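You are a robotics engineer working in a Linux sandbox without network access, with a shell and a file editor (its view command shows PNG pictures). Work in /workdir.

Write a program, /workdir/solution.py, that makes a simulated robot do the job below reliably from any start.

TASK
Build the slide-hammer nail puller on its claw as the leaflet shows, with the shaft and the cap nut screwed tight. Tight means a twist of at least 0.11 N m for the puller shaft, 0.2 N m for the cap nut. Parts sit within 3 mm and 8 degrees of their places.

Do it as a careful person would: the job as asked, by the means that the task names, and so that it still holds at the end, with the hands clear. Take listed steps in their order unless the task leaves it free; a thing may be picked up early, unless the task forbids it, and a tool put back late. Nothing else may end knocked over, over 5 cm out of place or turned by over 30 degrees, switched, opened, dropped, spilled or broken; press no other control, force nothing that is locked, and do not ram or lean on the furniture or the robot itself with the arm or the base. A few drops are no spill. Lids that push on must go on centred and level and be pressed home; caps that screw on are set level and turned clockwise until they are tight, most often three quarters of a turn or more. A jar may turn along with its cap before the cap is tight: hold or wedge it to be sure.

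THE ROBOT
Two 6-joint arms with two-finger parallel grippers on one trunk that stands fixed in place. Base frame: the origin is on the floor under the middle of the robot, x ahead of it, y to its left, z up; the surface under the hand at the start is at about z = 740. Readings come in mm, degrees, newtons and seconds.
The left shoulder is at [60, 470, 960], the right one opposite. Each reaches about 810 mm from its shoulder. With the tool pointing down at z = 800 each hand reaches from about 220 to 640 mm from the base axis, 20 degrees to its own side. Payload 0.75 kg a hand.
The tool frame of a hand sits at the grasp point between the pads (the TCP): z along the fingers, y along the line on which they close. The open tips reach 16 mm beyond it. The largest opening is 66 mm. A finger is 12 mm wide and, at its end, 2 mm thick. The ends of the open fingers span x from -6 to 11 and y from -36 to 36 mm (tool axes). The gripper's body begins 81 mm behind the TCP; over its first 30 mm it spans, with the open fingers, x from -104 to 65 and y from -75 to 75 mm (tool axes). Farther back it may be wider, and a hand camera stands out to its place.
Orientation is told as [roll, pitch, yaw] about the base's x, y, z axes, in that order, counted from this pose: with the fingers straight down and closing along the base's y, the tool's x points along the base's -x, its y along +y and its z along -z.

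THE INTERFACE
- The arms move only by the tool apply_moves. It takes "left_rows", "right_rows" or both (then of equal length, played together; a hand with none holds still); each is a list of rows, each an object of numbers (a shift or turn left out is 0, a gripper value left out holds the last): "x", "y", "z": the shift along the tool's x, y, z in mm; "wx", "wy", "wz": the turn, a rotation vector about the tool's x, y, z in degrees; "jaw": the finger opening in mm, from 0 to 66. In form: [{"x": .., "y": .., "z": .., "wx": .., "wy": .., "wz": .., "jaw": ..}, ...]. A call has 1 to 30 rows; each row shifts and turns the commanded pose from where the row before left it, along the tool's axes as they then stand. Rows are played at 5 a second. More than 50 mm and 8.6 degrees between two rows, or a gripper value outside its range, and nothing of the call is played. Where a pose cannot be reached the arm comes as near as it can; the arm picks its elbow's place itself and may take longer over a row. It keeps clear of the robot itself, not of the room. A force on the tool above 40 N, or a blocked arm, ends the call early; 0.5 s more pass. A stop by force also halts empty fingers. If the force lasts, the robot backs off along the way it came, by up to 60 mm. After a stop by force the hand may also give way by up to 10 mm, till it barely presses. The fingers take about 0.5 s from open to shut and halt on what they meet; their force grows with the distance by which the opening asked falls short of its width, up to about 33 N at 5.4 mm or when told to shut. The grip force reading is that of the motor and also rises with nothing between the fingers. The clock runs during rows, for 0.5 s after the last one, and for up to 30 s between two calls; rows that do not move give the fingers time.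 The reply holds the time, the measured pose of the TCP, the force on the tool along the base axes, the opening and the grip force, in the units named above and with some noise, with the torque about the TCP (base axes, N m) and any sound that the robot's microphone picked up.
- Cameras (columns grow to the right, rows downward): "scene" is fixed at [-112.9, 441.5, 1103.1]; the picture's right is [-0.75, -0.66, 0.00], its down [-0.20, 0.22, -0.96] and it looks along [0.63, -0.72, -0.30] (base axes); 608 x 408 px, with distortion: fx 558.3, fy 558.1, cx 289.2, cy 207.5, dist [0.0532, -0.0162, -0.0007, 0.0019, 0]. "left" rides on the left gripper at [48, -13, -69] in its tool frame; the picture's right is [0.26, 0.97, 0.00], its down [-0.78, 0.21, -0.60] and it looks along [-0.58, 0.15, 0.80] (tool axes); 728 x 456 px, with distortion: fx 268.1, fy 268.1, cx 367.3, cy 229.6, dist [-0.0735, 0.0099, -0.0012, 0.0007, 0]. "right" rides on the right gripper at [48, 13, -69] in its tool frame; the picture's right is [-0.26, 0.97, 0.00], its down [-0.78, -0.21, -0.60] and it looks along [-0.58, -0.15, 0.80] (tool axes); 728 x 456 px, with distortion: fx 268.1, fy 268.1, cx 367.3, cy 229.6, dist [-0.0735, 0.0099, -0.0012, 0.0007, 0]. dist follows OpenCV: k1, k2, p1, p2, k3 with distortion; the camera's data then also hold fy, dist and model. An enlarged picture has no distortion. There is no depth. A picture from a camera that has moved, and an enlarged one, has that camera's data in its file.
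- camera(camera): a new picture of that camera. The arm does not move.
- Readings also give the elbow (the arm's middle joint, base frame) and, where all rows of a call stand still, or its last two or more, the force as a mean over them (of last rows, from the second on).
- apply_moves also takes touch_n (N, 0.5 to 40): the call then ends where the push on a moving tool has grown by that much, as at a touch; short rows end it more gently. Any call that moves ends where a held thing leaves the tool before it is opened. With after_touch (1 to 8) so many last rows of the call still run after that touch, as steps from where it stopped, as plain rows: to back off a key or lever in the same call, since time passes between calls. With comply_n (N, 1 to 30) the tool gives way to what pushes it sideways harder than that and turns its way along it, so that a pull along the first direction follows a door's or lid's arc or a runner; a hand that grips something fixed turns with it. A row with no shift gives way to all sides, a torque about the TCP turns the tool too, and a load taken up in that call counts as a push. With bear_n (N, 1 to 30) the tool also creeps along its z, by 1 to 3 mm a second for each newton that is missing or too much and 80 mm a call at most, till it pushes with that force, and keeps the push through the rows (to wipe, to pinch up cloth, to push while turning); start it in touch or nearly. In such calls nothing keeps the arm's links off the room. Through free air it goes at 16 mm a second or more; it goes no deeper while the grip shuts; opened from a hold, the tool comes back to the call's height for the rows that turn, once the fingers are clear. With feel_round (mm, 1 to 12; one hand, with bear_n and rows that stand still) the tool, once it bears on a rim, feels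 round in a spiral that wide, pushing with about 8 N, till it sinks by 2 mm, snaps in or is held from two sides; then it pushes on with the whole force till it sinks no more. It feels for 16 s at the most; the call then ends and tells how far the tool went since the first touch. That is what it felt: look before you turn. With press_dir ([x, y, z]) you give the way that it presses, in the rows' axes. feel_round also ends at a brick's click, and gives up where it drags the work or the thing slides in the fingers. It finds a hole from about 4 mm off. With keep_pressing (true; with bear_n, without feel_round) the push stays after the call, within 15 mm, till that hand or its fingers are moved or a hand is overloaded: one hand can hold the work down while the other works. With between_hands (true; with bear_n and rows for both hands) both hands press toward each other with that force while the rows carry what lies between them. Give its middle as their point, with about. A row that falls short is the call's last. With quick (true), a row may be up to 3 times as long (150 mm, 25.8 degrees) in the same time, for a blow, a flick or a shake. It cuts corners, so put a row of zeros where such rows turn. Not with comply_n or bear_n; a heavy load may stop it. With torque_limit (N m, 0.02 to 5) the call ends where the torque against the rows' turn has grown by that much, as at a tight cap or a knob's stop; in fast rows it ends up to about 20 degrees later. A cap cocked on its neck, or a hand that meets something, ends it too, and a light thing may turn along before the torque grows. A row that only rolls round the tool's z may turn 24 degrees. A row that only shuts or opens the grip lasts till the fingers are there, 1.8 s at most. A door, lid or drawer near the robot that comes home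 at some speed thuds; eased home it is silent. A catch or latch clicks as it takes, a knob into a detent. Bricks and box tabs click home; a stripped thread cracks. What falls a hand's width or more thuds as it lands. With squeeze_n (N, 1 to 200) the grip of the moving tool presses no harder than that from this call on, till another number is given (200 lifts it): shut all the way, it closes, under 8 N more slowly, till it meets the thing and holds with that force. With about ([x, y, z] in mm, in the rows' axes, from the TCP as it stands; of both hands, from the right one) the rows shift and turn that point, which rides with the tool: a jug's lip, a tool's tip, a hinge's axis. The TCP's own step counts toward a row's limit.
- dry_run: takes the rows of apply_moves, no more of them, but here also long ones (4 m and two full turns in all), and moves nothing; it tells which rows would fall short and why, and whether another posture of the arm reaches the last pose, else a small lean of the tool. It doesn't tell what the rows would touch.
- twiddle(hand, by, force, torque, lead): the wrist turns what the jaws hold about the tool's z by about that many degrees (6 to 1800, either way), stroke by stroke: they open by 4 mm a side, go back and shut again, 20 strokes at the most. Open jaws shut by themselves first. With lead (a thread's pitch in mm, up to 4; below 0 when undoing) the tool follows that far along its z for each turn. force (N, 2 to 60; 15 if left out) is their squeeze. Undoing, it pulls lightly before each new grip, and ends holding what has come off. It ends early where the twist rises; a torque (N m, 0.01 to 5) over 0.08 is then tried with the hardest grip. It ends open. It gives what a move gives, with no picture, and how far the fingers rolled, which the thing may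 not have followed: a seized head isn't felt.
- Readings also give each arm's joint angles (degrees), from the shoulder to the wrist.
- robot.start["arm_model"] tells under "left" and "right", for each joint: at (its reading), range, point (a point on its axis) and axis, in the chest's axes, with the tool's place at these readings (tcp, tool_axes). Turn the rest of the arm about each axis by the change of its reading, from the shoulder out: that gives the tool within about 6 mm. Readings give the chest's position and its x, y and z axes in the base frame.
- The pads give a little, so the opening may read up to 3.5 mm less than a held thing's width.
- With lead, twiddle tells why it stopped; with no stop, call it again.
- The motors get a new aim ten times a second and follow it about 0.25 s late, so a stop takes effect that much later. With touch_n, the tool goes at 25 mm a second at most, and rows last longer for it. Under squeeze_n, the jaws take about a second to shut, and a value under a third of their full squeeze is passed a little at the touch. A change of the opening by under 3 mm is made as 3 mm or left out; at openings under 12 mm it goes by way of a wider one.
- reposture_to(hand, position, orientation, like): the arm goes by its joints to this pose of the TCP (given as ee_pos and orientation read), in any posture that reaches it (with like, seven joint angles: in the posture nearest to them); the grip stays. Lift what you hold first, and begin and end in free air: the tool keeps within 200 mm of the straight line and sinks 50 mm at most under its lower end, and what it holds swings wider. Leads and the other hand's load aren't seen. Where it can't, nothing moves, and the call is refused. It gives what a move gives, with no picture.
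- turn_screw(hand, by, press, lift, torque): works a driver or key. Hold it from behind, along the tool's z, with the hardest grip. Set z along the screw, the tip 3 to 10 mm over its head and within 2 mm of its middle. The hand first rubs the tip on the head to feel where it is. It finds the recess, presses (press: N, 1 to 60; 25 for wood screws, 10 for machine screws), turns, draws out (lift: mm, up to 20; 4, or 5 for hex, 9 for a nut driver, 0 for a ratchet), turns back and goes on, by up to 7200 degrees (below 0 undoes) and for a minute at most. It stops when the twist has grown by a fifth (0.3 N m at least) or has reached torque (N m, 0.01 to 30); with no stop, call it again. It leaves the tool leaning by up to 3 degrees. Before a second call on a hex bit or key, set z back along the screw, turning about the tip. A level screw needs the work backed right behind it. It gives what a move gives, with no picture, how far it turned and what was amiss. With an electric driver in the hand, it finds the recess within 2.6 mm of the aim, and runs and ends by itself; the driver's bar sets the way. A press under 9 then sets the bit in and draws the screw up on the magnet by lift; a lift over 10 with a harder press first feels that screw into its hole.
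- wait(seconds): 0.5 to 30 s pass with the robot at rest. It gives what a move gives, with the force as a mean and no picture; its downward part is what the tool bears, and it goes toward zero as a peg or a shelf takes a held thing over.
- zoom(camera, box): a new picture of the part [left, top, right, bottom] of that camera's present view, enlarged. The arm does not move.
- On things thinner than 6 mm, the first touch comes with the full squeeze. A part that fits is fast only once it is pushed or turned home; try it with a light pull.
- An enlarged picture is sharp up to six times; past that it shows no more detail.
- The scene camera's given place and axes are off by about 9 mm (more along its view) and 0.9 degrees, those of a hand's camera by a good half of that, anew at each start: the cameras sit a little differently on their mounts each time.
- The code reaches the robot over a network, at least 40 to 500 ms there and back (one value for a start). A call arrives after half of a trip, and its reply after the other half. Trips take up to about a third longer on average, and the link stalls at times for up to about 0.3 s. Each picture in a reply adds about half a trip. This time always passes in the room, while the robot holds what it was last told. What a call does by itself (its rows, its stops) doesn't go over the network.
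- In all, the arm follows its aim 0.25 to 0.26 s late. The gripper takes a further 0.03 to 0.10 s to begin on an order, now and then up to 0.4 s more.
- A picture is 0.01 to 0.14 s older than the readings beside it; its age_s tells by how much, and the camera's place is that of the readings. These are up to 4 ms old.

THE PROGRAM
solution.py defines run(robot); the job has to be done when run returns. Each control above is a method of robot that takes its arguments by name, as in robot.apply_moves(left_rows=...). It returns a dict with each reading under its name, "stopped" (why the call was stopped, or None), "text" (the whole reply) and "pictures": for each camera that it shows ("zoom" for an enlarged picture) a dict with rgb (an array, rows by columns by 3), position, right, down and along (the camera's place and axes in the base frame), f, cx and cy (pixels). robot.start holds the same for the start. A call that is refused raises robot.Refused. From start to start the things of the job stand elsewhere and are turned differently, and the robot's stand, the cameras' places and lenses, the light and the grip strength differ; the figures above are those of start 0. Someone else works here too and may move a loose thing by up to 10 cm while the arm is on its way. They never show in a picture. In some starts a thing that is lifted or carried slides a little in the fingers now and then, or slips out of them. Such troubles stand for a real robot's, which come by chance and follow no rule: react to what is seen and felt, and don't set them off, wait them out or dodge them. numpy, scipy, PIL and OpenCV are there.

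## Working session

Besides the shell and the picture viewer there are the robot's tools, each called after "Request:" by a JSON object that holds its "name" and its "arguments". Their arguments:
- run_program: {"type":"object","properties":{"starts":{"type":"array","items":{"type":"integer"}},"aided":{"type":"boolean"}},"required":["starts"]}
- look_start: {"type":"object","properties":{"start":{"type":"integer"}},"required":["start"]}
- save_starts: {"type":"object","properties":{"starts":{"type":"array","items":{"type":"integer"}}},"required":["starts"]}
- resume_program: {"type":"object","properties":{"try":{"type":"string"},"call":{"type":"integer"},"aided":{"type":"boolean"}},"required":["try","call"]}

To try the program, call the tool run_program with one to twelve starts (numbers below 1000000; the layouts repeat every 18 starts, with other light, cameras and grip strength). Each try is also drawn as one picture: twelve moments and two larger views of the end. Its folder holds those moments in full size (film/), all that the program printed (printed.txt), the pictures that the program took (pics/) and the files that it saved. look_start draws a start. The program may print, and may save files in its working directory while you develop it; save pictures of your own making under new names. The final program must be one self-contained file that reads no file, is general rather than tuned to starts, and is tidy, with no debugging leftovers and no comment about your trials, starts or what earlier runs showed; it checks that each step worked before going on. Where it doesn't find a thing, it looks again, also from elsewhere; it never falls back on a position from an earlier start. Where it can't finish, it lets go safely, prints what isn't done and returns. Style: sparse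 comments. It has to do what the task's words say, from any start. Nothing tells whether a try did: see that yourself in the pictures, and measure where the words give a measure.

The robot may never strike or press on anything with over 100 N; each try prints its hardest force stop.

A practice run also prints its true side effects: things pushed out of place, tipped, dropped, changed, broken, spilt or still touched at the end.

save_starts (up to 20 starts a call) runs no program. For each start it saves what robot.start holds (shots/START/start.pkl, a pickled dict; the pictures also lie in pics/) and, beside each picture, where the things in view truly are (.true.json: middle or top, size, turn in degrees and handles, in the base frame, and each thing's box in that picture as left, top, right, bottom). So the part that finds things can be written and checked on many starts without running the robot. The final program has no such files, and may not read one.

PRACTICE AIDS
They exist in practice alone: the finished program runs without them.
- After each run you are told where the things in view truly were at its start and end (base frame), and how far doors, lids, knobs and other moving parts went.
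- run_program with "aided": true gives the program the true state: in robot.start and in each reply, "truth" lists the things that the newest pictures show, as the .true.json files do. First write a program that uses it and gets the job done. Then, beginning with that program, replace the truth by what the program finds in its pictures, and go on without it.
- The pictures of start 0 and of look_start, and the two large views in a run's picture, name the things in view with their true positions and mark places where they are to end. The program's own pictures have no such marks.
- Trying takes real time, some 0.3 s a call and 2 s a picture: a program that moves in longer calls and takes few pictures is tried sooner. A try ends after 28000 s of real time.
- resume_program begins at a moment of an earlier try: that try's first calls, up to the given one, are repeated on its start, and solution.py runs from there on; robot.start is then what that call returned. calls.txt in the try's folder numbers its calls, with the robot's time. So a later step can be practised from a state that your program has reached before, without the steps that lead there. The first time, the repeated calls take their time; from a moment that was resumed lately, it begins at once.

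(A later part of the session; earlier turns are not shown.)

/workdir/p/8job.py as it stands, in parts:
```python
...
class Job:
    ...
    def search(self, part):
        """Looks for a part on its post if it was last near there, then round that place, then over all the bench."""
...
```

View /workdir/runs/042_start223/film.png

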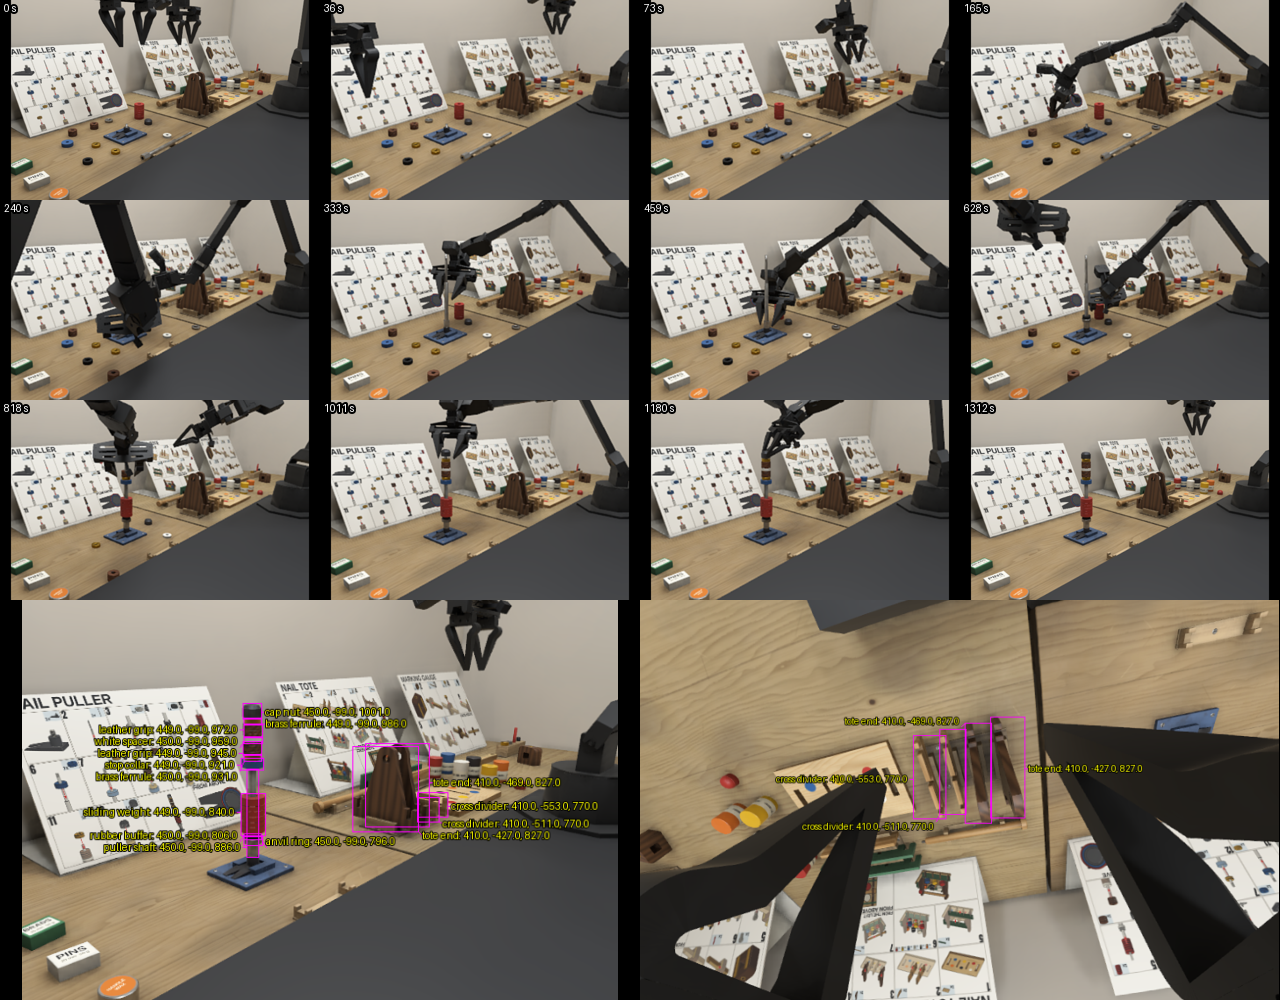

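```bash
cd /workdir && sed -n 1626,1754p solution.py
```

```text
    def screw(self, part, hold, degrees):
        """Turns the part clockwise, stroke by stroke, by up to so many degrees. Returns the arm and whether it got tight."""
        way, first, last = self.reach_for(part, hold)
        marks = np.linspace(first, last, int((first - last) / hold.step + 1.9))
        arm, centred, end, firm, strained = way.arm, way.offset - way.miss(), last, 0, 0
        offsets, frictions = way.rehearse(marks)
        while degrees > 0 and firm < 2 and strained < 3:
            way.offset = centred
            way.orbit(end, first)
            centred = centred - 0.6 * way.miss()
            narrowest = arm.grip(0, squeeze_n=200)
            if abs(narrowest - hold.width) > 4:
                raise Trouble(f'the fingers missed the {part.name}')
            gripped, twists, firm = way.miss(), [0, 0], 0
            for start, end, way.offset, friction in zip(marks, marks[1:], offsets, frictions):
                sink = np.clip(self.height(part) - self.seat(part), 0, (start - end) / 360 * PITCH)
                way.orbit(start, end, sink)
                part.origin, degrees = part.at(-sink), degrees - (start - end)
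                narrowest = min(narrowest, arm.get('opening'))
                twists.append(way.twist() - friction)
                firm = firm + 1 if twists[-1] > hold.twist or arm.get('opening') - narrowest > hold.spread else 0
                walked_off = norm((way.miss() - gripped)[:2]) > 8 or arm.get('opening') < hold.width - 2.3
                if firm == 2 or degrees <= 0 or walked_off:
                    break
            strained += max(twists if walked_off else np.convolve(twists, np.ones(3) / 3)) > STRAIN
            arm.grip(self.opening(part))
        way.orbit(end, (2 * first + last) / 3)
        self.let_go(arm, part)
        self.stroke_ends += [last] * (hold is BY_HEXAGON)
        tight = firm == 2 or strained == 3
        if tight:
            print(f'The {part.name} is tight: the twist rose to {max(twists):.2f} N m.')
        return arm, tight

    # ------------------------------------------------------------ the steps

    def set_out(self, part):
        """Moves a part now if the standing shaft would be in the way of getting it later."""
        if not self.handy(part, part.origin, part.axis):
            self.relay(part)

    def add_ring(self, part):
        if not self.seated(part):
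            way = self.bring(part) if self.height(part) == np.inf else self.take_again(part)
            self.slide_down(way, part)
            self.let_go(way.arm, part)
            self.check_seat(way.arm, part)

    def add_screwed(self, part):
        if self.height(part) == np.inf:
            self.start_thread(self.bring(part), part)
        if part is self.shaft and self.height(part) > 1:
            self.screw(part, BY_ROD, self.height(part) / PITCH * 360 + 120)
        arm, tight = self.screw(part, BY_HEXAGON, 200) if part is self.shaft else self.screw(part, BY_CAP, 2900)
        self.check_seat(arm, part)
        if not tight:
            raise Trouble(f'the {part.name} does not get tight')

    def push_home(self):
        """Pushes the claw back to the closed end of its slot if the turning has walked it out."""
        weight, ahead = self.parts[3], heading(self.slot)
        for near_enough in 1, 2.2, 2.2, 2.2:
            out = (self.stud.origin - weight.origin) @ self.slot if self.find_on_post(weight) else 2
            if out < near_enough:
                return
            ways = []
            for arm, tilt in itertools.product(self.arms, (50, 55, 62, 68)):
                nested = FINGERTIP + 9 * tool(0, tilt)[0]  # the hexagon's middle when it lies against both fingertips
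                way = Way(arm, nested, tool(0, tilt), self.stud.origin - (out + 8) * self.slot, UP, [10, 11], [0, 0])
                spare = dict.fromkeys(self.built + [self.stud, self.room.other(arm)], 99)
                ways.append(way.plan(self.room, ahead + np.arange(-40., 41, 5), 12, spare, lambda az: abs(az - ahead) / 3))
            way = max(ways, key=lambda way: way.score)
            if way.score == -np.inf:
                raise Trouble('no hand can push the claw back in its slot')
            self.room.travel(self.room.other(way.arm), HOME)
            way.sidle(self.room, way.azimuth, way.jaw)
            for _ in range(int(out) + 15):
                if way.miss() @ self.slot < out + 11 and norm(way.arm.get('wrist_force')) < 20:
                    way.arm.slide((1.5 + 0.4 * way.miss() @ self.slot) * self.slot - 0.4 * way.miss())
            way.arm.slide(12 * UP - 55 * self.slot)
        raise GiveUp('the claw does not stay at the end of its slot')

    def persist(self, step, part):
        """Does a step. After a mishap it frees the hands, finds the part anew and goes on from there."""
        for attempt in range(9):
            try:
                if attempt:
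                    self.free_hands(part)
                    self.search(part)
                return step(part)
            except (Trouble, self.robot.Refused) as trouble:
                print(f'Trying again: {trouble}.')
        raise GiveUp(f'all tries with the {part.name} failed')

    def finish(self):
        """Sets down whatever is still held and takes both hands clear."""
        for arm in self.arms:
            with contextlib.suppress(Trouble, self.robot.Refused):
                if arm.load:
                    self.free_hands(arm.load)
            with contextlib.suppress(Trouble, self.robot.Refused):
                if arm.load:
                    arm.slide((TABLE - arm.held()[0][2]) * UP, touch_n=8)
                    self.let_go(arm, arm.load or self.cap)
        for arm in self.arms if self.room else ():
            with contextlib.suppress(Trouble, self.robot.Refused):
                self.free_hands(self.cap if self.built else self.shaft)
                self.room.travel(arm, HOME)

    def run(self):
        try:
            self.survey()
            for part in self.parts[1:]:
                self.persist(self.set_out, part)
            for part in self.parts:
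                self.persist(self.add_ring if part.bore else self.add_screwed, part)
                part.origin, part.axis = self.post(part).at(self.seat(part)), self.post(part).axis
                self.built.append(part)
            self.push_home()
            print('The nail puller is built.')
        except Exception as reason:
            left = [part.name for part in self.parts[len(self.built):]] or ['setting the claw back in its slot']
            print(f'Stopped: {reason}. Not done:', ', '.join(left))
        finally:
            self.finish()


def run(robot):
    Job(robot).run()
```

```bash
cd /workdir && for d in 025_start25 034_start115 039_start115 040_start205; do echo "== $d"; ls runs/$d; tail -5 runs/$d/printed.txt | cut -c1-200; done; for f in runs/*_start115/log.txt runs/025_start25/log.txt; do echo "== $f"; grep -n -i -E "cap" $f | tail -25 | cut -c1-260; done
```

```text
== 025_start25
calls.txt
film
film.png
log.txt
pics
printed.txt
shot00.pkl
shot01.pkl
shot02.pkl
shot03.pkl
shot04.pkl
shot05.pkl
shot06.pkl
shot07.pkl
shot08.pkl
shot09.pkl
shot10.pkl
shot11.pkl
shot12.pkl
shot13.pkl
shot14.pkl
shot15.pkl
shot16.pkl
shot17.pkl
shot18.pkl
shot19.pkl
shot20.pkl
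shot21.pkl
shot22.pkl
shot23.pkl
shot24.pkl
shot25.pkl
shot26.pkl
shot27.pkl
shot28.pkl
shot29.pkl
shot30.pkl
shot31.pkl
shot32.pkl
shot33.pkl
shot34.pkl
shot35.pkl
shot36.pkl
shot37.pkl
shot38.pkl
shot39.pkl
shot40.pkl
shot41.pkl
shot42.pkl
shot43.pkl
shot44.pkl
shot45.pkl
shot46.pkl
shot47.pkl
shot48.pkl
shot49.pkl
shot50.pkl
shot51.pkl
shot52.pkl
shot53.pkl
shot54.pkl
solution.py
state271.z
state324.z
state383.z
state435.z
state474.z
state511.z
state546.z
state580.z
state615.z
state69.z
== 034_start115
calls.txt
film
film.png
log.txt
pics
printed.txt
shot00.pkl
shot01.pkl
shot02.pkl
shot03.pkl
shot04.pkl
shot05.pkl
shot06.pkl
shot07.pkl
shot08.pkl
shot09.pkl
shot10.pkl
shot11.pkl
shot12.pkl
shot13.pkl
shot14.pkl
shot15.pkl
shot16.pkl
shot17.pkl
shot18.pkl
shot19.pkl
shot20.pkl
shot21.pkl
shot22.pkl
shot23.pkl
shot24.pkl
shot25.pkl
shot26.pkl
shot27.pkl
shot28.pkl
shot29.pkl
shot30.pkl
shot31.pkl
shot32.pkl
shot33.pkl
shot34.pkl
shot35.pkl
shot36.pkl
shot37.pkl
shot38.pkl
shot39.pkl
shot40.pkl
shot41.pkl
shot42.pkl
shot43.pkl
shot44.pkl
solution.py
state301.z
state357.z
state409.z
state463.z
state502.z
state540.z
state575.z
state618.z
state653.z
state685.z
state89.z
== 039_start115
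calls.txt
film
film.png
log.txt
pics
printed.txt
shot00.pkl
shot01.pkl
solution.py
== 040_start205
calls.txt
film
film.png
pics
printed.txt
solution.py
The puller shaft is tight: the twist rose to 0.25 N m.
Trying again: the white spacer is no longer where it was.
The cap nut is tight: the twist rose to 0.48 N m.
The nail puller is built.
== runs/034_start115/log.txt
457:1370 mount cap nut right 40.0 [ 0.  0. 15.] 1 36.2
463:1394 align 40 cap nut share 0.74 moved [-0.2  0.1 -0.4] lean [0.4 0.2 0. ]
470:1401 threaded [  1.    2.6 228.7] cap nut right F [1.6 0.  8.8] T [0.01, 0.35, 0.03] o 27.0  [('cap nut', [451.0, -97.0, 1008.0], 137.0, 0, [998.0, 1019.0])]
471:1413 started cap nut right F [-4.4 -6.4 -0.8] T [-0.15, -0.01, 0.08] o 26.7  [('cap nut', [449.0, -99.0, 1008.0], 75.0, 0, [998.0, 1018.0])]
472:1426 reach cap nut right 1 48 113.67 -26.33 [-0.1  0.4  8.1]
477:1462 stroke [7, 4, 8, 10, 4, 9, 0, 1, 3, 5] [0.8 0.3 0.1] [ 0.1 -2.3  0.3] cap nut right F [-3.1 -7.  -0.5] T [-0.39, 0.06, 0.08] o 26.7  [('cap nut', [449.0, -100.0, 1008.0], -67.0, 1, [997.0, 1018.0])]
480:1484 stroke [11, 5, 7, 11, 2, 5, 1, 1, 4, 3] [ 0.1 -0.   0.2] [ 1.4 -0.9  0.2] cap nut right F [-2.8 -6.4 -0.5] T [-0.18, 0.02, 0.07] o 27.0  [('cap nut', [450.0, -98.0, 1007.0], 153.0, 0, [997.0, 1017.0])]
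484:1505 stroke [9, 3, 5, 10, 2, 10, 5, 4, 3, 2] [0.8 0.4 0.8] [ 1.6 -1.2  1.2] cap nut right F [-3.5 -6.6  0.3] T [-0.24, -0.01, 0.06] o 26.7  [('cap nut', [450.0, -98.0, 1007.0], 15.0, 0, [997.0, 1017.0])]
487:1527 stroke [4, 1, 6, 9, 6, 9, 0, 2, 3, 5] [-0.3 -0.3  0.5] [ 0.7 -1.1  0.9] cap nut right F [-3.5 -6.9 -0.1] T [-0.38, 0.09, 0.08] o 26.4  [('cap nut', [450.0, -99.0, 1006.0], -127.0, 0, [996.0, 1016.0])]
491:1549 stroke [12, 2, 8, 8, 4, 7, 2, 1, 2, 4] [1.1 0.9 0.3] [ 1.1 -0.7  0.4] cap nut right F [-2.9 -6.9 -0.6] T [-0.28, -0.01, 0.08] o 27.0  [('cap nut', [450.0, -98.0, 1006.0], 92.0, 0, [996.0, 1016.0])]
495:1571 stroke [8, 3, 4, 13, 6, 11, 2, 0, 6, 3] [0.2 0.9 0.2] [ 1.4 -0.3  0.8] cap nut right F [-2.1 -6.5 -0.4] T [-0.21, -0.1, 0.07] o 26.7  [('cap nut', [450.0, -98.0, 1005.0], -46.0, 0, [995.0, 1015.0])]
497:1593 stroke [7, 7, 3, 10, 3, 7, 7, -1, 2, 4] [ 0.5  0.3 -0.2] [ 1.6 -0.   0.1] cap nut right F [-3.3 -7.9  0.9] T [-0.4, 0.01, 0.07] o 26.4  [('cap nut', [451.0, -98.0, 1005.0], 172.0, 0, [995.0, 1015.0])]
501:1615 stroke [8, 7, 4, 9, 5, 8, 0, 2, 1, 0] [ 0.9  1.2 -0.1] [ 1.5  0.5 -0.1] cap nut right F [-3.5 -7.4 -0.2] T [-0.34, 0.01, 0.03] o 27.0  [('cap nut', [450.0, -97.0, 1004.0], 31.0, 0, [994.0, 1014.0])]
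504:1637 stroke [10, 8, 6, 5, 3, 6, -1, 3, 2, 5] [0.4 0.2 0.4] [0.4 1.2 0.8] cap nut right F [-3.1 -7.2  0.2] T [-0.31, 0.0, 0.07] o 26.7  [('cap nut', [451.0, -97.0, 1004.0], -108.0, 0, [994.0, 1014.0])]
507:1659 stroke [9, 7, 6, 8, 1, 7, 2, 0, 4, 3] [0.8 0.2 0.9] [-0.2  1.6  0.9] cap nut right F [-4.1 -6.7  0.2] T [-0.39, 0.03, 0.05] o 26.4  [('cap nut', [451.0, -97.0, 1003.0], 111.0, 0, [993.0, 1013.0])]
510:1681 stroke [8, 7, 5, 11, 1, 5, 0, 1, 3, 5] [ 0.8  1.1 -0.2] [1.4 2.2 0.2] cap nut right F [-4.  -7.4 -1. ] T [-0.37, -0.04, 0.07] o 27.0  [('cap nut', [451.0, -96.0, 1003.0], -30.0, 0, [993.0, 1013.0])]
513:1703 stroke [8, 5, 6, 10, 2, 6, 1, 2, 2, 4] [ 0.7  0.4 -1. ] [ 0.6  3.7 -0.9] cap nut right F [-3.1 -7.4 -1.7] T [-0.19, -0.13, 0.06] o 26.7  [('cap nut', [452.0, -95.0, 1002.0], -169.0, 0, [992.0, 1013.0])]
517:1725 stroke [10, 8, 6, 15, 4, 7, -2, 4, 5, 6] [0.5 1.4 0. ] [0.6 3.9 0.4] cap nut right F [-4.1 -7.5 -0.8] T [-0.39, 0.11, 0.07] o 26.4  [('cap nut', [452.0, -95.0, 1002.0], 50.0, 0, [992.0, 1012.0])]
522:1746 stroke [8, 4, 3, 10, 3, 9, 2, 3, 4, 8] [ 0.4  0.2 -0.4] [-0.1  5.2 -0.6] cap nut right F [-3.8 -6.6 -0.5] T [-0.18, -0.01, 0.08] o 27.0  [('cap nut', [452.0, -94.0, 1001.0], -90.0, 1, [991.0, 1012.0])]
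529:1768 stroke [7, 9, 6, 7, 5, 12, 9, 14, 17, 25] [1.  0.8 0.4] [-0.2  6.8  0.2] cap nut right F [-4.2 -7.3  0.5] T [-0.12, -0.05, 0.24] o 26.7  [('cap nut', [453.0, -92.0, 1001.0], 136.0, 1, [991.0, 1011.0])]
532:1779 stroke [32, 41] [0.3 0.7 0.5] [1.2 2.7 0.5] cap nut right F [5.1 0.  0.1] T [-0.1, 0.13, 0.44] o 26.7  [('cap nut', [451.0, -91.0, 1001.0], 108.0, 0, [991.0, 1011.0])]
533:1787 seated 41 cap nut share 0.7 moved [-1.1  3.5 -0.2] lean [-0.  0. -0.]
534:1787 sighted cap nut 0.7 0.55 -0.15
570:1903 PRINT The nail puller is built, with the shaft and the cap nut tight.
571:1908 FINAL [('anvi', 450, -95, 796, 0), ('rubb', 450, -96, 806, 0), ('slid', 449, -96, 840, 0), ('pull', 450, -96, 886, 0), ('stop', 450, -95, 921, 0), ('bras', 450, -96, 931, 0), ('leat', 450, -95, 945, 0), ('whit', 450, -95, 959, 0), ('leat', 450, -96, 9
== runs/035_start115/log.txt
62:1954 FINAL [('anvi', 450, -100, 796, 0), ('rubb', 450, -101, 806, 0), ('slid', 450, -101, 840, 0), ('pull', 450, -100, 886, 0), ('stop', 450, -100, 921, 0), ('bras', 450, -100, 931, 0), ('leat', 450, -100, 945, 0), ('whit', 450, -100, 959, 0), ('leat', 450,
== runs/036_start115/log.txt
21:1802 FINAL [('anvi', 451, -92, 796, 0), ('rubb', 450, -93, 806, 0), ('slid', 450, -93, 840, 0), ('pull', 450, -93, 886, 0), ('stop', 450, -92, 921, 0), ('bras', 450, -92, 931, 0), ('leat', 450, -92, 945, 0), ('whit', 450, -92, 959, 0), ('leat', 450, -93, 97
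== runs/037_start115/log.txt
25:1859 FINAL [('anvi', 451, -100, 796, 0), ('rubb', 451, -101, 806, 0), ('slid', 450, -101, 840, 0), ('pull', 450, -100, 886, 0), ('stop', 451, -100, 921, 0), ('bras', 451, -100, 931, 0), ('leat', 451, -100, 945, 0), ('whit', 451, -100, 959, 0), ('leat', 451,
== runs/038_start115/log.txt
23:1862 FINAL [('anvi', 451, -100, 796, 0), ('rubb', 451, -101, 806, 0), ('slid', 450, -101, 840, 0), ('pull', 450, -100, 886, 0), ('stop', 451, -100, 921, 0), ('bras', 451, -100, 931, 0), ('leat', 451, -100, 945, 0), ('whit', 451, -100, 959, 0), ('leat', 451,
== runs/039_start115/log.txt
28:1870 FINAL [('anvi', 451, -100, 796, 0), ('rubb', 451, -101, 806, 0), ('slid', 450, -101, 840, 0), ('pull', 450, -100, 886, 0), ('stop', 451, -100, 921, 0), ('bras', 451, -100, 931, 0), ('leat', 451, -100, 945, 0), ('whit', 451, -100, 959, 0), ('leat', 451,
== runs/025_start25/log.txt
4:98 spots [('anvil r', [586.0, -153.0], 0.71), ('anvil r', [344.0, -187.0], 0.75), ('rubber ', [396.0, 88.0], 0.85), ('rubber ', [465.0, -234.0], 0.63), ('sliding', [532.0, -259.0], 0.79), ('stop co', [526.0, 62.0], 0.82), ('brass f', [458.0, 11.0], 0.79), ('
6:98 spots [('anvil r', [586.0, -153.0], 0.71), ('anvil r', [344.0, -187.0], 0.74), ('rubber ', [396.0, 88.0], 0.85), ('rubber ', [465.0, -235.0], 0.63), ('sliding', [532.0, -259.0], 0.79), ('stop co', [526.0, 62.0], 0.82), ('brass f', [458.0, 11.0], 0.79), ('
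449:1395 PRINT Stopped: the brass ferrule is nowhere to be seen. Not done: brass ferrule, cap nut
450:1399 FINAL [('cap ', 470, -230, 750, 0), ('anvi', 450, -99, 796, 0), ('rubb', 449, -99, 806, 0), ('slid', 449, -99, 840, 0), ('pull', 450, -99, 886, 0), ('stop', 450, -100, 921, 0), ('bras', 450, -99, 932, 0), ('leat', 449, -99, 946, 0), ('whit', 449, -99,
```

```bash
cd /workdir; python - <<'E'
import glob,re
rows=[]
for f in sorted(glob.glob('runs/*/log.txt')):
    s=int(re.search(r'start(\d+)',f).group(1))
    L=open(f).read().split('\n')
    cap=[l for l in L if ' stroke ' in l and "('cap nut'" in l]
    sh=[l for l in L if ' stroke ' in l and "('puller shaft'" in l]
    if not cap: continue
    def yaw(l,n):
        m=re.search(r"\('%s', \[[^\]]*\], (-?[\d.]+)"%n,l); return float(m.group(1))
    def tw(l): return re.search(r'stroke (\[[^\]]*\])',l).group(1)
    th=[l for l in L if ' threaded ' in l and "('cap nut'" in l]
    rows.append((s%18,s,f[5:8],yaw(th[-1],'cap nut') if th else None,yaw(sh[-1],'puller shaft') if sh else None,[(yaw(l,'cap nut'),tw(l)) for l in cap[-3:]]))
for r in sorted(rows,key=lambda r:r[:3]): print(r)
E
```

```text
  File "<stdin>", line 13, in <module>
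  File "<stdin>", line 11, in tw
AttributeError: 'NoneType' object has no attribute 'group'
```

```bash
cd /workdir && python - <<'E'
import glob,re
rows=[]
for f in sorted(glob.glob('runs/*/log.txt')):
    s=int(re.search(r'start(\d+)',f).group(1))
    L=open(f).read().split('\n')
    cap=[l for l in L if ' stroke [' in l and "('cap nut'" in l]
    sh=[l for l in L if ' stroke [' in l and "('puller shaft'" in l]
    if not cap: continue
    def yaw(l,n):
        m=re.search(r"\('%s', \[[^\]]*\], (-?[\d.]+)"%n,l); return int(float(m.group(1)))
    def tw(l): return re.search(r'stroke (\[[^\]]*\])',l).group(1).replace(' ','')
    th=[l for l in L if ' threaded ' in l and "('cap nut'" in l]
    rows.append((s%18,s,f[5:8],yaw(th[-1],'cap nut') if th else None,yaw(sh[-1],'puller shaft') if sh else None,[(yaw(l,'cap nut'),tw(l)) for l in cap[-3:]]))
for r in sorted(rows,key=lambda r:r[:3]): print(r)
E
```

```text
(0, 18, '019', 145, None, [(-133, '[6,2,0,-1,1,1,3,12,8,6]'), (93, '[7,8,1,3,-1,3,3,11,18,19]'), (66, '[25,33]')])
(0, 36, '027', 145, None, [(124, '[12,9,14,18,19,28,33,14,40,9]'), (122, '[23,32,21,16,17,0,36,19,40,4]'), (121, '[27,35,31,5,16,7,40,17,36,6]')])
(1, 19, '025', 143, None, [(-131, '[10,1,3,3,1,7,6,2,5,5]'), (119, '[3,5,9,10,6,15,19,21,30,32]'), (116, '[43]')])
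(2, 20, '025', -146, None, [(-168, '[7,4,5,13,8,24,23,41,30,27]'), (-170, '[15,32,23,1,-2,26,28,27,37]'), (-171, '[8,36,6,2,-4,21,35,31,29]')])
(2, 38, '027', -175, None, [(165, '[23,5,7]'), (165, '[26,5,8]'), (165, '[23,5,25,29]')])
(3, 21, '027', -6, None, [(-39, '[28,-1,25,16]'), (-40, '[28,21,25,22]'), (-40, '[31,20,30,18]')])
(3, 111, '034', -19, None, [(-161, '[11,-1,10,6,4,7,4,2,3,2]'), (63, '[11,-1,6,8,0,7,2,0,3,5]'), (-41, '[8,6,14,15,13,21,30,50,32]')])
(4, 22, '025', 57, None, [(42, '[13,8,17,18,16,28,27,22,10,22]'), (38, '[20,32,4,8,2,18,19,16,29,8]'), (34, '[19,22,8,20,-1,25,12,19,14,29]')])
(5, 23, '025', 172, None, [(169, '[7,4,5,3,1,8,7,11,17,25]'), (154, '[16,12,36,8,-3,10,10,5,8]'), (152, '[35,3,39,8,-6,5,12,1]')])
(5, 113, '034', -178, None, [(159, '[12,12,11,13,11,27,12,27,47,19]'), (158, '[28,40,29,23,20,10,44,10,40,21]'), (157, '[27,24,28,26,5]')])
(6, 24, '019', -170, None, [(-2, '[5,3,1,3,0,3,3,8,7,7]'), (-140, '[3,1,3,4,1,1,3,6,5,7]'), (120, '[3,-7,8,13,12,22,31,19,36,39]')])
(6, 42, '027', -169, None, [(171, '[22,13,31,31,12,6]'), (171, '[15,32,19,17]'), (171, '[0,34,21,3]')])
(6, 114, '034', -171, None, [(166, '[14,8,13,16,8,20,31,47,27,13]'), (165, '[15,33,14,39,9,41,28,29,23,11]'), (164, '[3,34,11,36,3,6,23]')])
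(7, 115, '034', 137, None, [(-90, '[8,4,3,10,3,9,2,3,4,8]'), (136, '[7,9,6,7,5,12,9,14,17,25]'), (108, '[32,41]')])
(8, 26, '019', -152, None, [(171, '[20,19,15,8,1,8,20,26,16]'), (168, '[24,6,9,10,7,18,20,26]'), (167, '[25]')])
(8, 26, '023', None, None, [(-180, '[16,27,23,21,3,16,16,9,20]'), (180, '[19,25,7,18,-2,13,24,16,21]'), (178, '[22,20,26,21,11,14,21,19,13]')])
(8, 26, '024', None, None, [(-180, '[4,7,-1,0,0,14,27,11,4,1]'), (179, '[28,25,26,17,1,12,15,12,19]'), (178, '[27,23,26,17,11,20,18,12,9]')])
(8, 44, '027', 176, None, [(157, '[6,33,6,2]'), (156, '[4,32,11,9]'), (156, '[1,34,3,10]')])
(8, 116, '034', -147, None, [(176, '[12,11,12,20,21,31,35,18,33,27]'), (174, '[36,14,37,11,24,15,35,27,21,33]'), (172, '[31,12,39,13,30,20,26,25,6,31]')])
(9, 27, '027', -88, None, [(-100, '[24,3,17,18]'), (-101, '[21,23,20,14]'), (-102, '[15,17,23,17]')])
(10, 28, '025', -115, None, [(-133, '[6,13,15,21,23,23,11,36,21,20]'), (-134, '[16,24,23,18,1,13,10,13,14]'), (-135, '[19,25,12,9,5,17,9,11,11,14]')])
(11, 29, '025', 61, None, [(-89, '[5,3,1,4,-4,7,1,5,5,2]'), (137, '[0,1,0,3,0,3,0,5,7,6]'), (41, '[6,4,9,13,6,19,16,32,42]')])
(12, 30, '019', -7, None, [(75, '[12,0,1,3,2,6,6,6,-1]'), (-25, '[9,6,10,11,5,18,23,24]'), (-32, '[26]')])
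(12, 48, '027', -125, None, [(-144, '[6,8,5,15,20,30,29,14,23,-2]'), (-144, '[17,18,19,20,12]'), (-145, '[25,18,19,20,11]')])
(13, 31, '025', -41, None, [(170, '[8,0,1,3,-1,5,1,5,1,10]'), (35, '[5,2,0,4,-5,0,-1,0,8,7]'), (-61, '[5,8,9,15,18,17,36,32]')])
(14, 32, '027', 15, None, [(13, '[8,5,3,6,3,1,13,15,20,6]'), (-3, '[40,14,33,4,2,20]'), (-3, '[28,7,14,23]')])
(15, 33, '019', 159, None, [(-112, '[8,1,7,0,2,0,2]'), (155, '[5,6,9,3,11,17,12,11]'), (140, '[7,28,31]')])
(15, 123, '034', 160, None, [(139, '[10,20,15,23,41,16,25,18]'), (139, '[34,26,31,18]'), (138, '[32,9,39,15,16,17]')])
(16, 34, '027', -152, None, [(177, '[26,25,20]'), (177, '[24,23,27]'), (177, '[18,21,13]')])
(17, 35, '025', 169, None, [(150, '[13,5,11,14,13,23,35,18,21,0]'), (145, '[38,1,36,11,10,2,10,21,14]'), (144, '[38,8,32,5,-6,12,18,25]')])
```

```bash
cd /workdir; cat tools/b.sh tools/final.sh; ls p tools
```

```text
cat p/[0-9]*.py p/dev.py "$@" > solution.py; python -m pyflakes solution.py 2>/dev/null | grep -v unused; python -m py_compile solution.py; date +%T
cd /workdir; cat p/[0-9]*.py | grep -v '#dbg$' > solution.py; python -m pyflakes solution.py; python -m py_compile solution.py; wc -l solution.py; grep -n 'say(\|note(\|shot(\|hook(' solution.py; date +%T
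p:
1kin.py
2view.py
3arm.py
4cal.py
5fit.py
6bench.py
7room.py
8job.py
dev.py

tools:
al.py
b.sh
ba.py
drop.py
final.sh
fitk.py
last.sh
lay.py
lint.py
mk.sh
mock.py
mock2.py
mont.py
off.py
rect.py
sh.py
sub.py
sum.sh
```

```bash
cd /workdir && sed -n 1,330p solution.py
```

```text
"""Builds the slide-hammer nail puller on its claw. Lengths are in mm, in the base frame."""
import contextlib
import itertools
from collections import namedtuple

import cv2
import numpy as np
from scipy import ndimage, sparse
from scipy.optimize import least_squares, linear_sum_assignment
from scipy.sparse.csgraph import connected_components, dijkstra
from scipy.spatial.transform import Rotation

DEG = np.pi / 180
UP = np.array([0., 0., 1.])
TABLE, TRUNK_FRONT, TRUNK_TOP = 740., 170., 835.
UPPER_ARM, FOREARM, HAND, CRANK = np.hypot(300, 60), 300., 199.7, np.arctan2(60, 300)
HOME = np.array([0, -26, 112, 0, 95, 0]) * DEG
REACH = np.array([550, 550, 400, 160, 250, 100])  # about how far each joint swings the hand, per radian
FLIP = 12 * DEG  # the wrist's bend on either side of a flip
FINGER = np.array([(16, -1.3, 8.7, 2), (2, -6, 13, 9), (-12, -11, 21, 17), (-28, -18, 30, 26), (-45, -25, 38, 36),
                   (-60, -25, 38, 36)])  # along the tool's z: the least and greatest x, and the thickness
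norm = np.linalg.norm


class Trouble(Exception):
    """A step did not work out."""


class GiveUp(Exception):
    """The job cannot be finished."""


# ---------------------------------------------------------------- geometry

def rot(axis, angle):
    angle = np.asarray(angle, float)
    i, j = (axis + 1) % 3, (axis + 2) % 3
    R = np.zeros(angle.shape + (3, 3))
    R[..., axis, axis] = 1
    R[..., i, i] = R[..., j, j] = np.cos(angle)
    R[..., j, i] = np.sin(angle)
    R[..., i, j] = -np.sin(angle)
    return R


def turn(vector):
    return Rotation.from_rotvec(vector).as_matrix()


def rotvec(R):
    return Rotation.from_matrix(R).as_rotvec()


def inv(R):
    return np.swapaxes(R, -1, -2)


def unit(v):
    return v / np.maximum(norm(v, axis=-1, keepdims=True), 1e-12)


def wrap(angle):
    return (angle + np.pi) % (2 * np.pi) - np.pi


def heading(v):
    return np.arctan2(v[1], v[0]) / DEG


def tool(azimuth, tilt, roll=0):
    """Tool axes with the fingers leaning from straight down by tilt toward azimuth."""
    return rot(2, azimuth * DEG) @ rot(1, (180 - tilt) * DEG) @ rot(2, roll * DEG)


def frame(axis):
    x = unit(np.cross([0., 1, 0] if abs(axis[2]) > 0.7 else UP, axis))
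    return np.array([x, np.cross(axis, x), axis]).T


def chain(q):
    """TCP, tool axes, wrist and elbow, counted from the shoulder."""
    q = np.moveaxis(q, -1, 0)
    swing = rot(2, q[0])
    elbow = (swing @ rot(1, q[1] + CRANK))[..., 2] * UPPER_ARM
    fore = swing @ rot(1, q[1] + q[2])
    wrist = elbow + fore[..., 2] * FOREARM
    R = fore @ rot(2, q[3]) @ rot(1, q[4]) @ rot(2, q[5])
    return wrist + R[..., 2] * HAND, R, wrist, elbow


def unchain(p, R, bend):
    """Joint angles with the wrist bent to the given side; NaN where out of reach."""
    w = p - R[..., 2] * HAND
    d = norm(w, axis=-1)
    d = np.where((d > 150) & (d < UPPER_ARM + FOREARM - 4), d, np.nan)
    q0 = np.arctan2(w[..., 1], w[..., 0])
    chord = np.arctan2(np.hypot(w[..., 0], w[..., 1]), w[..., 2])
    q1 = chord - np.arccos((UPPER_ARM ** 2 + d * d - FOREARM ** 2) / (2 * UPPER_ARM * d)) - CRANK
    pitch = chord + np.arccos((FOREARM ** 2 + d * d - UPPER_ARM ** 2) / (2 * FOREARM * d))
    M = inv(rot(2, q0) @ rot(1, pitch)) @ R
    q3 = np.arctan2(bend * M[..., 1, 2], bend * M[..., 0, 2])
    q4 = bend * np.arccos(np.clip(M[..., 2, 2], -1, 1))
    q5 = np.arctan2(bend * M[..., 2, 1], -bend * M[..., 2, 0])
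    return np.stack([q0, q1, pitch - q1, q3, q4, q5], -1)


class View:
    """A picture together with the place and axes of its camera."""

    def __init__(self, picture):
        self.rgb = picture['rgb']
        self.size = np.array(self.rgb.shape[1::-1])
        self.focal = np.array([picture['f'], picture.get('fy', picture['f'])])
        self.centre = np.array([picture['cx'], picture['cy']])
        self.dist = np.array(picture.get('dist', [0.] * 5), float)
        self.p = np.array(picture['position'], float)
        self.R = turn(rotvec(np.array([picture[k] for k in ('right', 'down', 'along')]).T))
        self.free = np.ones(self.rgb.shape[:2], np.uint8)
        self.fields, self.tint = {}, None

    def project(self, X):
        Y = (np.asarray(X, float) - self.p) @ self.R
        n = Y[..., :2] / np.maximum(Y[..., 2:], 1e-3)
        if self.dist.any():
            x, y, k = n[..., 0], n[..., 1], self.dist
            r = np.minimum(x * x + y * y, 6)
            g = 1 + r * (k[0] + r * (k[1] + r * k[4]))
            n = np.stack([x * g + 2 * k[2] * x * y + k[3] * (r + 2 * x * x),
                          y * g + 2 * k[3] * x * y + k[2] * (r + 2 * y * y)], -1)
        return np.clip(n * self.focal + self.centre, -1e4, 1e4)

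    def undistort(self, uv):
        K = np.array([[self.focal[0], 0, self.centre[0]], [0, self.focal[1], self.centre[1]], [0, 0, 1]])
        uv = np.array(uv, float).reshape(-1, 1, 2)
        return cv2.undistortPointsIter(uv, K, self.dist, None, None, (3, 30, 1e-9))[:, 0]

    def sample(self, uv, image):
        flat = uv.reshape(-1, 2).astype(np.float32)
        rows = np.resize(flat, (len(flat) // 1024 + 1, 1024, 2))
        out = cv2.remap(image, rows, None, cv2.INTER_LINEAR)
        return out.reshape((-1,) + image.shape[2:])[:len(flat)].reshape(uv.shape[:-1] + image.shape[2:])

    def shows(self, uv):
        return np.all((uv > 2) & (uv < self.size - 3), -1) & (self.sample(uv, self.free) > 0)

    def edges(self, blur):
        """Squared colour contrast per pixel, as a vector at twice the angle of the edge's normal."""
        blur = 0.8 * 1.4 ** round(np.log(max(blur, 0.8) / 0.8) / np.log(1.4))
        if blur not in self.fields:
            tone = cv2.GaussianBlur(16 * np.sqrt(self.rgb.astype(np.float32) + 4), (0, 0), blur)
            gy, gx = (g * np.float32(2.5 * blur) for g in np.gradient(tone, axis=(0, 1)))
            self.fields[blur] = np.dstack([np.sum(gx * gx - gy * gy, 2), np.sum(2 * gx * gy, 2)])
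        return self.fields[blur]


# ---------------------------------------------------------------- arms

class Arm:
    """One arm. Poses are true ones: the readings corrected by the calibrated errors."""

    def __init__(self, robot, name):
        self.robot, self.name, self.reply = robot, name, robot.start
        self.side = 1 if name == 'left' else -1
        self.sign = np.array([-1., 1, 1, -1, 1, -1]) if name == 'left' else np.ones(6)
        model = robot.start['arm_model'][name]
        self.shoulder = np.round(robot.start['chest position']) + model['point'][1]
        self.limits = np.sort(np.delete(model['range'], 2, 0) * self.sign[:, None], 1) * DEG
        self.lens = View(robot.start['pictures'][name])
        self.mounts = []
        self.note_mount(self.lens)
        self.errors = np.zeros(18)  # joint zeros; shift and turn of the shoulder; of the camera
        self.jaw, self.load, self.sag = 66., None, np.zeros(6)
        self.resync()

    def get(self, what):
        return np.array(self.reply[f'{self.name}_{what}'], float)

    def read_pose(self):
        R = Rotation.from_euler('xyz', self.get('orientation'), degrees=True).as_matrix()
        return self.get('ee_pos'), R @ np.diag([-1., 1, -1])

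    def joints(self, pose=None, rough=None):
        """Joint angles, refined by the finer reading of the pose."""
        p, R = pose or self.read_pose()
        if rough is None:
            rough = np.delete(self.get('joint angles'), 2) * self.sign * DEG

        def misfit(q):
            a, A = chain(q)[:2]
            return np.r_[(a + self.shoulder - p) / 0.1, rotvec(A @ R.T) / (0.05 * DEG), (q - rough) / (0.2 * DEG)]
        return least_squares(misfit, rough, method='lm').x

    def resync(self):
        self.sent = self.read_pose()
        self.q = self.joints()
        self.goal, self.sense, self.bias = self.q.copy(), np.zeros(6), np.zeros(6)

    def links(self, q, errors=None):
        errors = self.errors if errors is None else errors
        p, R, wrist, elbow = chain(q + errors[:6] * DEG)
        base, B = self.shoulder + errors[6:9], turn(errors[9:12] * DEG)
        return base + p @ B.T, B @ R, base + wrist @ B.T, base + elbow @ B.T

    def pose(self):
        return self.links(self.q)[:2]

    def aimed(self):
        return self.links(self.goal)[:2]

    def solve(self, p, R, bend=1):
        B = turn(self.errors[9:12] * DEG)
        return unchain((p - self.shoulder - self.errors[6:9]) @ B, B.T @ R, bend) - self.errors[:6] * DEG

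    def usable(self, q, bent=11):
        """Inside the joint ranges, and neither elbow nor wrist near to straight."""
        inside = np.all((q > self.limits[:, 0] + 4 * DEG) & (q < self.limits[:, 1] - 4 * DEG), -1)
        return inside & (abs(q[..., 4]) > bent * DEG) & (q[..., 2] > 30 * DEG)

    def note_mount(self, view):
        p, R = self.read_pose()
        self.mounts.append(np.r_[(view.p - p) @ R, rotvec(R.T @ view.R)])
        self.mount = np.median(self.mounts, 0)

    def camera_on(self, p, R, errors=None):
        errors = self.errors if errors is None else errors
        return p + R @ (self.mount[:3] + errors[12:15]), R @ turn(errors[15:] * DEG) @ turn(self.mount[3:])

    def camera(self, q, errors=None):
        return self.camera_on(*self.links(q, errors)[:2], errors)

    def adopt(self, view, rough=None):
        """Gives a fresh picture its joint angles and its true camera pose."""
        R = view.R @ turn(self.mount[3:]).T
        view.arm, view.q = self, self.joints((view.p - R @ self.mount[:3], R), rough)
        view.p, view.R = self.camera(view.q)
        return view

    def picture(self):
        return self.adopt(View(self.robot.camera(camera=self.name)['pictures'][self.name]))

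    def zoom(self, point, reach):
        """An enlarged picture of all within reach of the point."""
        self.lens.p, self.lens.R = self.camera(self.q)
        uv = self.lens.project(point + reach * np.r_[np.eye(3), -np.eye(3)])
        half = np.maximum(np.ptp(uv, axis=0) / 2, 20)
        half = min(max(half / self.lens.size), 0.45) * self.lens.size
        middle = np.clip(self.lens.project(point), half + 1, self.lens.size - half - 1)
        box = [int(v) for v in np.r_[middle - half, middle + half]]
        self.q = (view := self.adopt(View(self.robot.zoom(camera=self.name, box=box)['pictures']['zoom']))).q
        return view

    def lag(self, q, sense):
        """How far the command has to lead each joint against its weight and friction."""
        elbow = np.sin(q[1] + CRANK) * UPPER_ARM
        wrist = elbow + np.sin(q[1] + q[2]) * FOREARM
        weight = 9.81e-3 * (0.86 * elbow + 1.2 * wrist + 64 * np.sin(q[1] + q[2] + q[4]))
        high = np.array([.13, 1.05 - .1 * weight, .38, .35, 0, .25])
        low = np.array([-.13, .78 - .25 * weight, -.38, -.05, -.35, -.4])
        return ((high + low) / 2 + sense * (high - low) / 2) * DEG

    def command(self, q):
        """Makes q the goal, and gives the pose to ask for so that the arm gets there."""
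        self.sense = np.clip(self.sense + (q - self.goal) / (0.08 * DEG), -1, 1)
        self.bias += np.clip(self.sag - self.bias, -0.12 * DEG, 0.12 * DEG)  # a jerk locks a joint that is near its limit
        self.goal = q
        p, R = chain(q + self.lag(q, self.sense) + self.bias)[:2]
        return p + self.shoulder, R

    def follow(self, path, jaw=None, hold=1, **options):
        """Plays a path of joint angles. Returns why it was stopped or fell short, if it did."""
        rows = []
        for p, R in map(self.command, list(path) + [path[-1]] * hold):
            a, A = self.sent
            step = np.r_[(p - a) @ A, rotvec(A.T @ R) / DEG]
            parts = int(max(norm(step[:3]) / 49, norm(step[3:]) / 8.5)) + 1
            for k in range(parts):
                shift = step[:3] @ turn(step[3:] * DEG * k / parts)
                rows.append(dict(zip(('x', 'y', 'z', 'wx', 'wy', 'wz'), (np.r_[shift, step[3:]] / parts).tolist())))
            self.sent = p, R
        if jaw is not None:
            self.jaw = rows[0]['jaw'] = float(jaw)
        for i in range(0, len(rows), 30):
            amiss = self.heed(self.robot.apply_moves(**{self.name + '_rows': rows[i:i + 30]}, **options))
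            if amiss:
                return amiss
        return None

    def heed(self, reply):
        """Takes in the reply to a move. A stop leaves the command at the reading, a short row where the arm got to."""
        self.reply = reply
        amiss = reply['stopped'] or next((key for key in reply if key.startswith(self.name + ' hand')), None)
        self.q = self.joints()
        if amiss:
            self.resync()
            if not reply['stopped']:
                self.sent = self.command(self.q)
        self.check_load()
        return amiss

    def flip(self, q):
        """Bends the wrist over to its other side, which rows do not do reliably."""
        p, R = self.sent = self.command(q)
        angles = Rotation.from_matrix(R @ np.diag([-1., 1, -1])).as_euler('xyz', degrees=True)
        like = np.insert(q * self.sign / DEG, 2, 0)
        return self.heed(self.robot.reposture_to(hand=self.name, position=p.tolist(), orientation=angles.tolist(),
                                                 like=like.tolist()))

    def sweep(self, path, speed=1., jaw=None, hold=1):
        """Plays a path of close steps, gently at its ends. Returns why it did not get through, if it did not."""
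        speed, bent = np.broadcast_to(speed, len(path)), abs(path[:, 4]) > 0.99 * FLIP
        bent[[0, -1]] = True
        for leg in np.split(np.arange(len(path)), np.flatnonzero(np.diff(path[:, 4] > 0)) + 1):
            first, last = leg[bent[leg]][[0, -1]]
            amiss = self.flip(path[first]) if first else None
            amiss = amiss or self.follow(paced(path[first:last + 1], speed[first:last + 1]), jaw, hold)
            if amiss:
                return amiss
        return None

    def check_load(self):
        if self.load and self.jaw == 0 and (self.get('opening') < 5 or 'left the tool' in str(self.reply['stopped'])):
            raise Trouble(f'the {self.unload().name} slipped out of the fingers')

    def unload(self):
        part, self.load, self.sag, self.bias = self.load, None, np.zeros(6), np.zeros(6)
        if part:
            part.near = self.pose()[0]
        return part

    def release(self, jaw):
```

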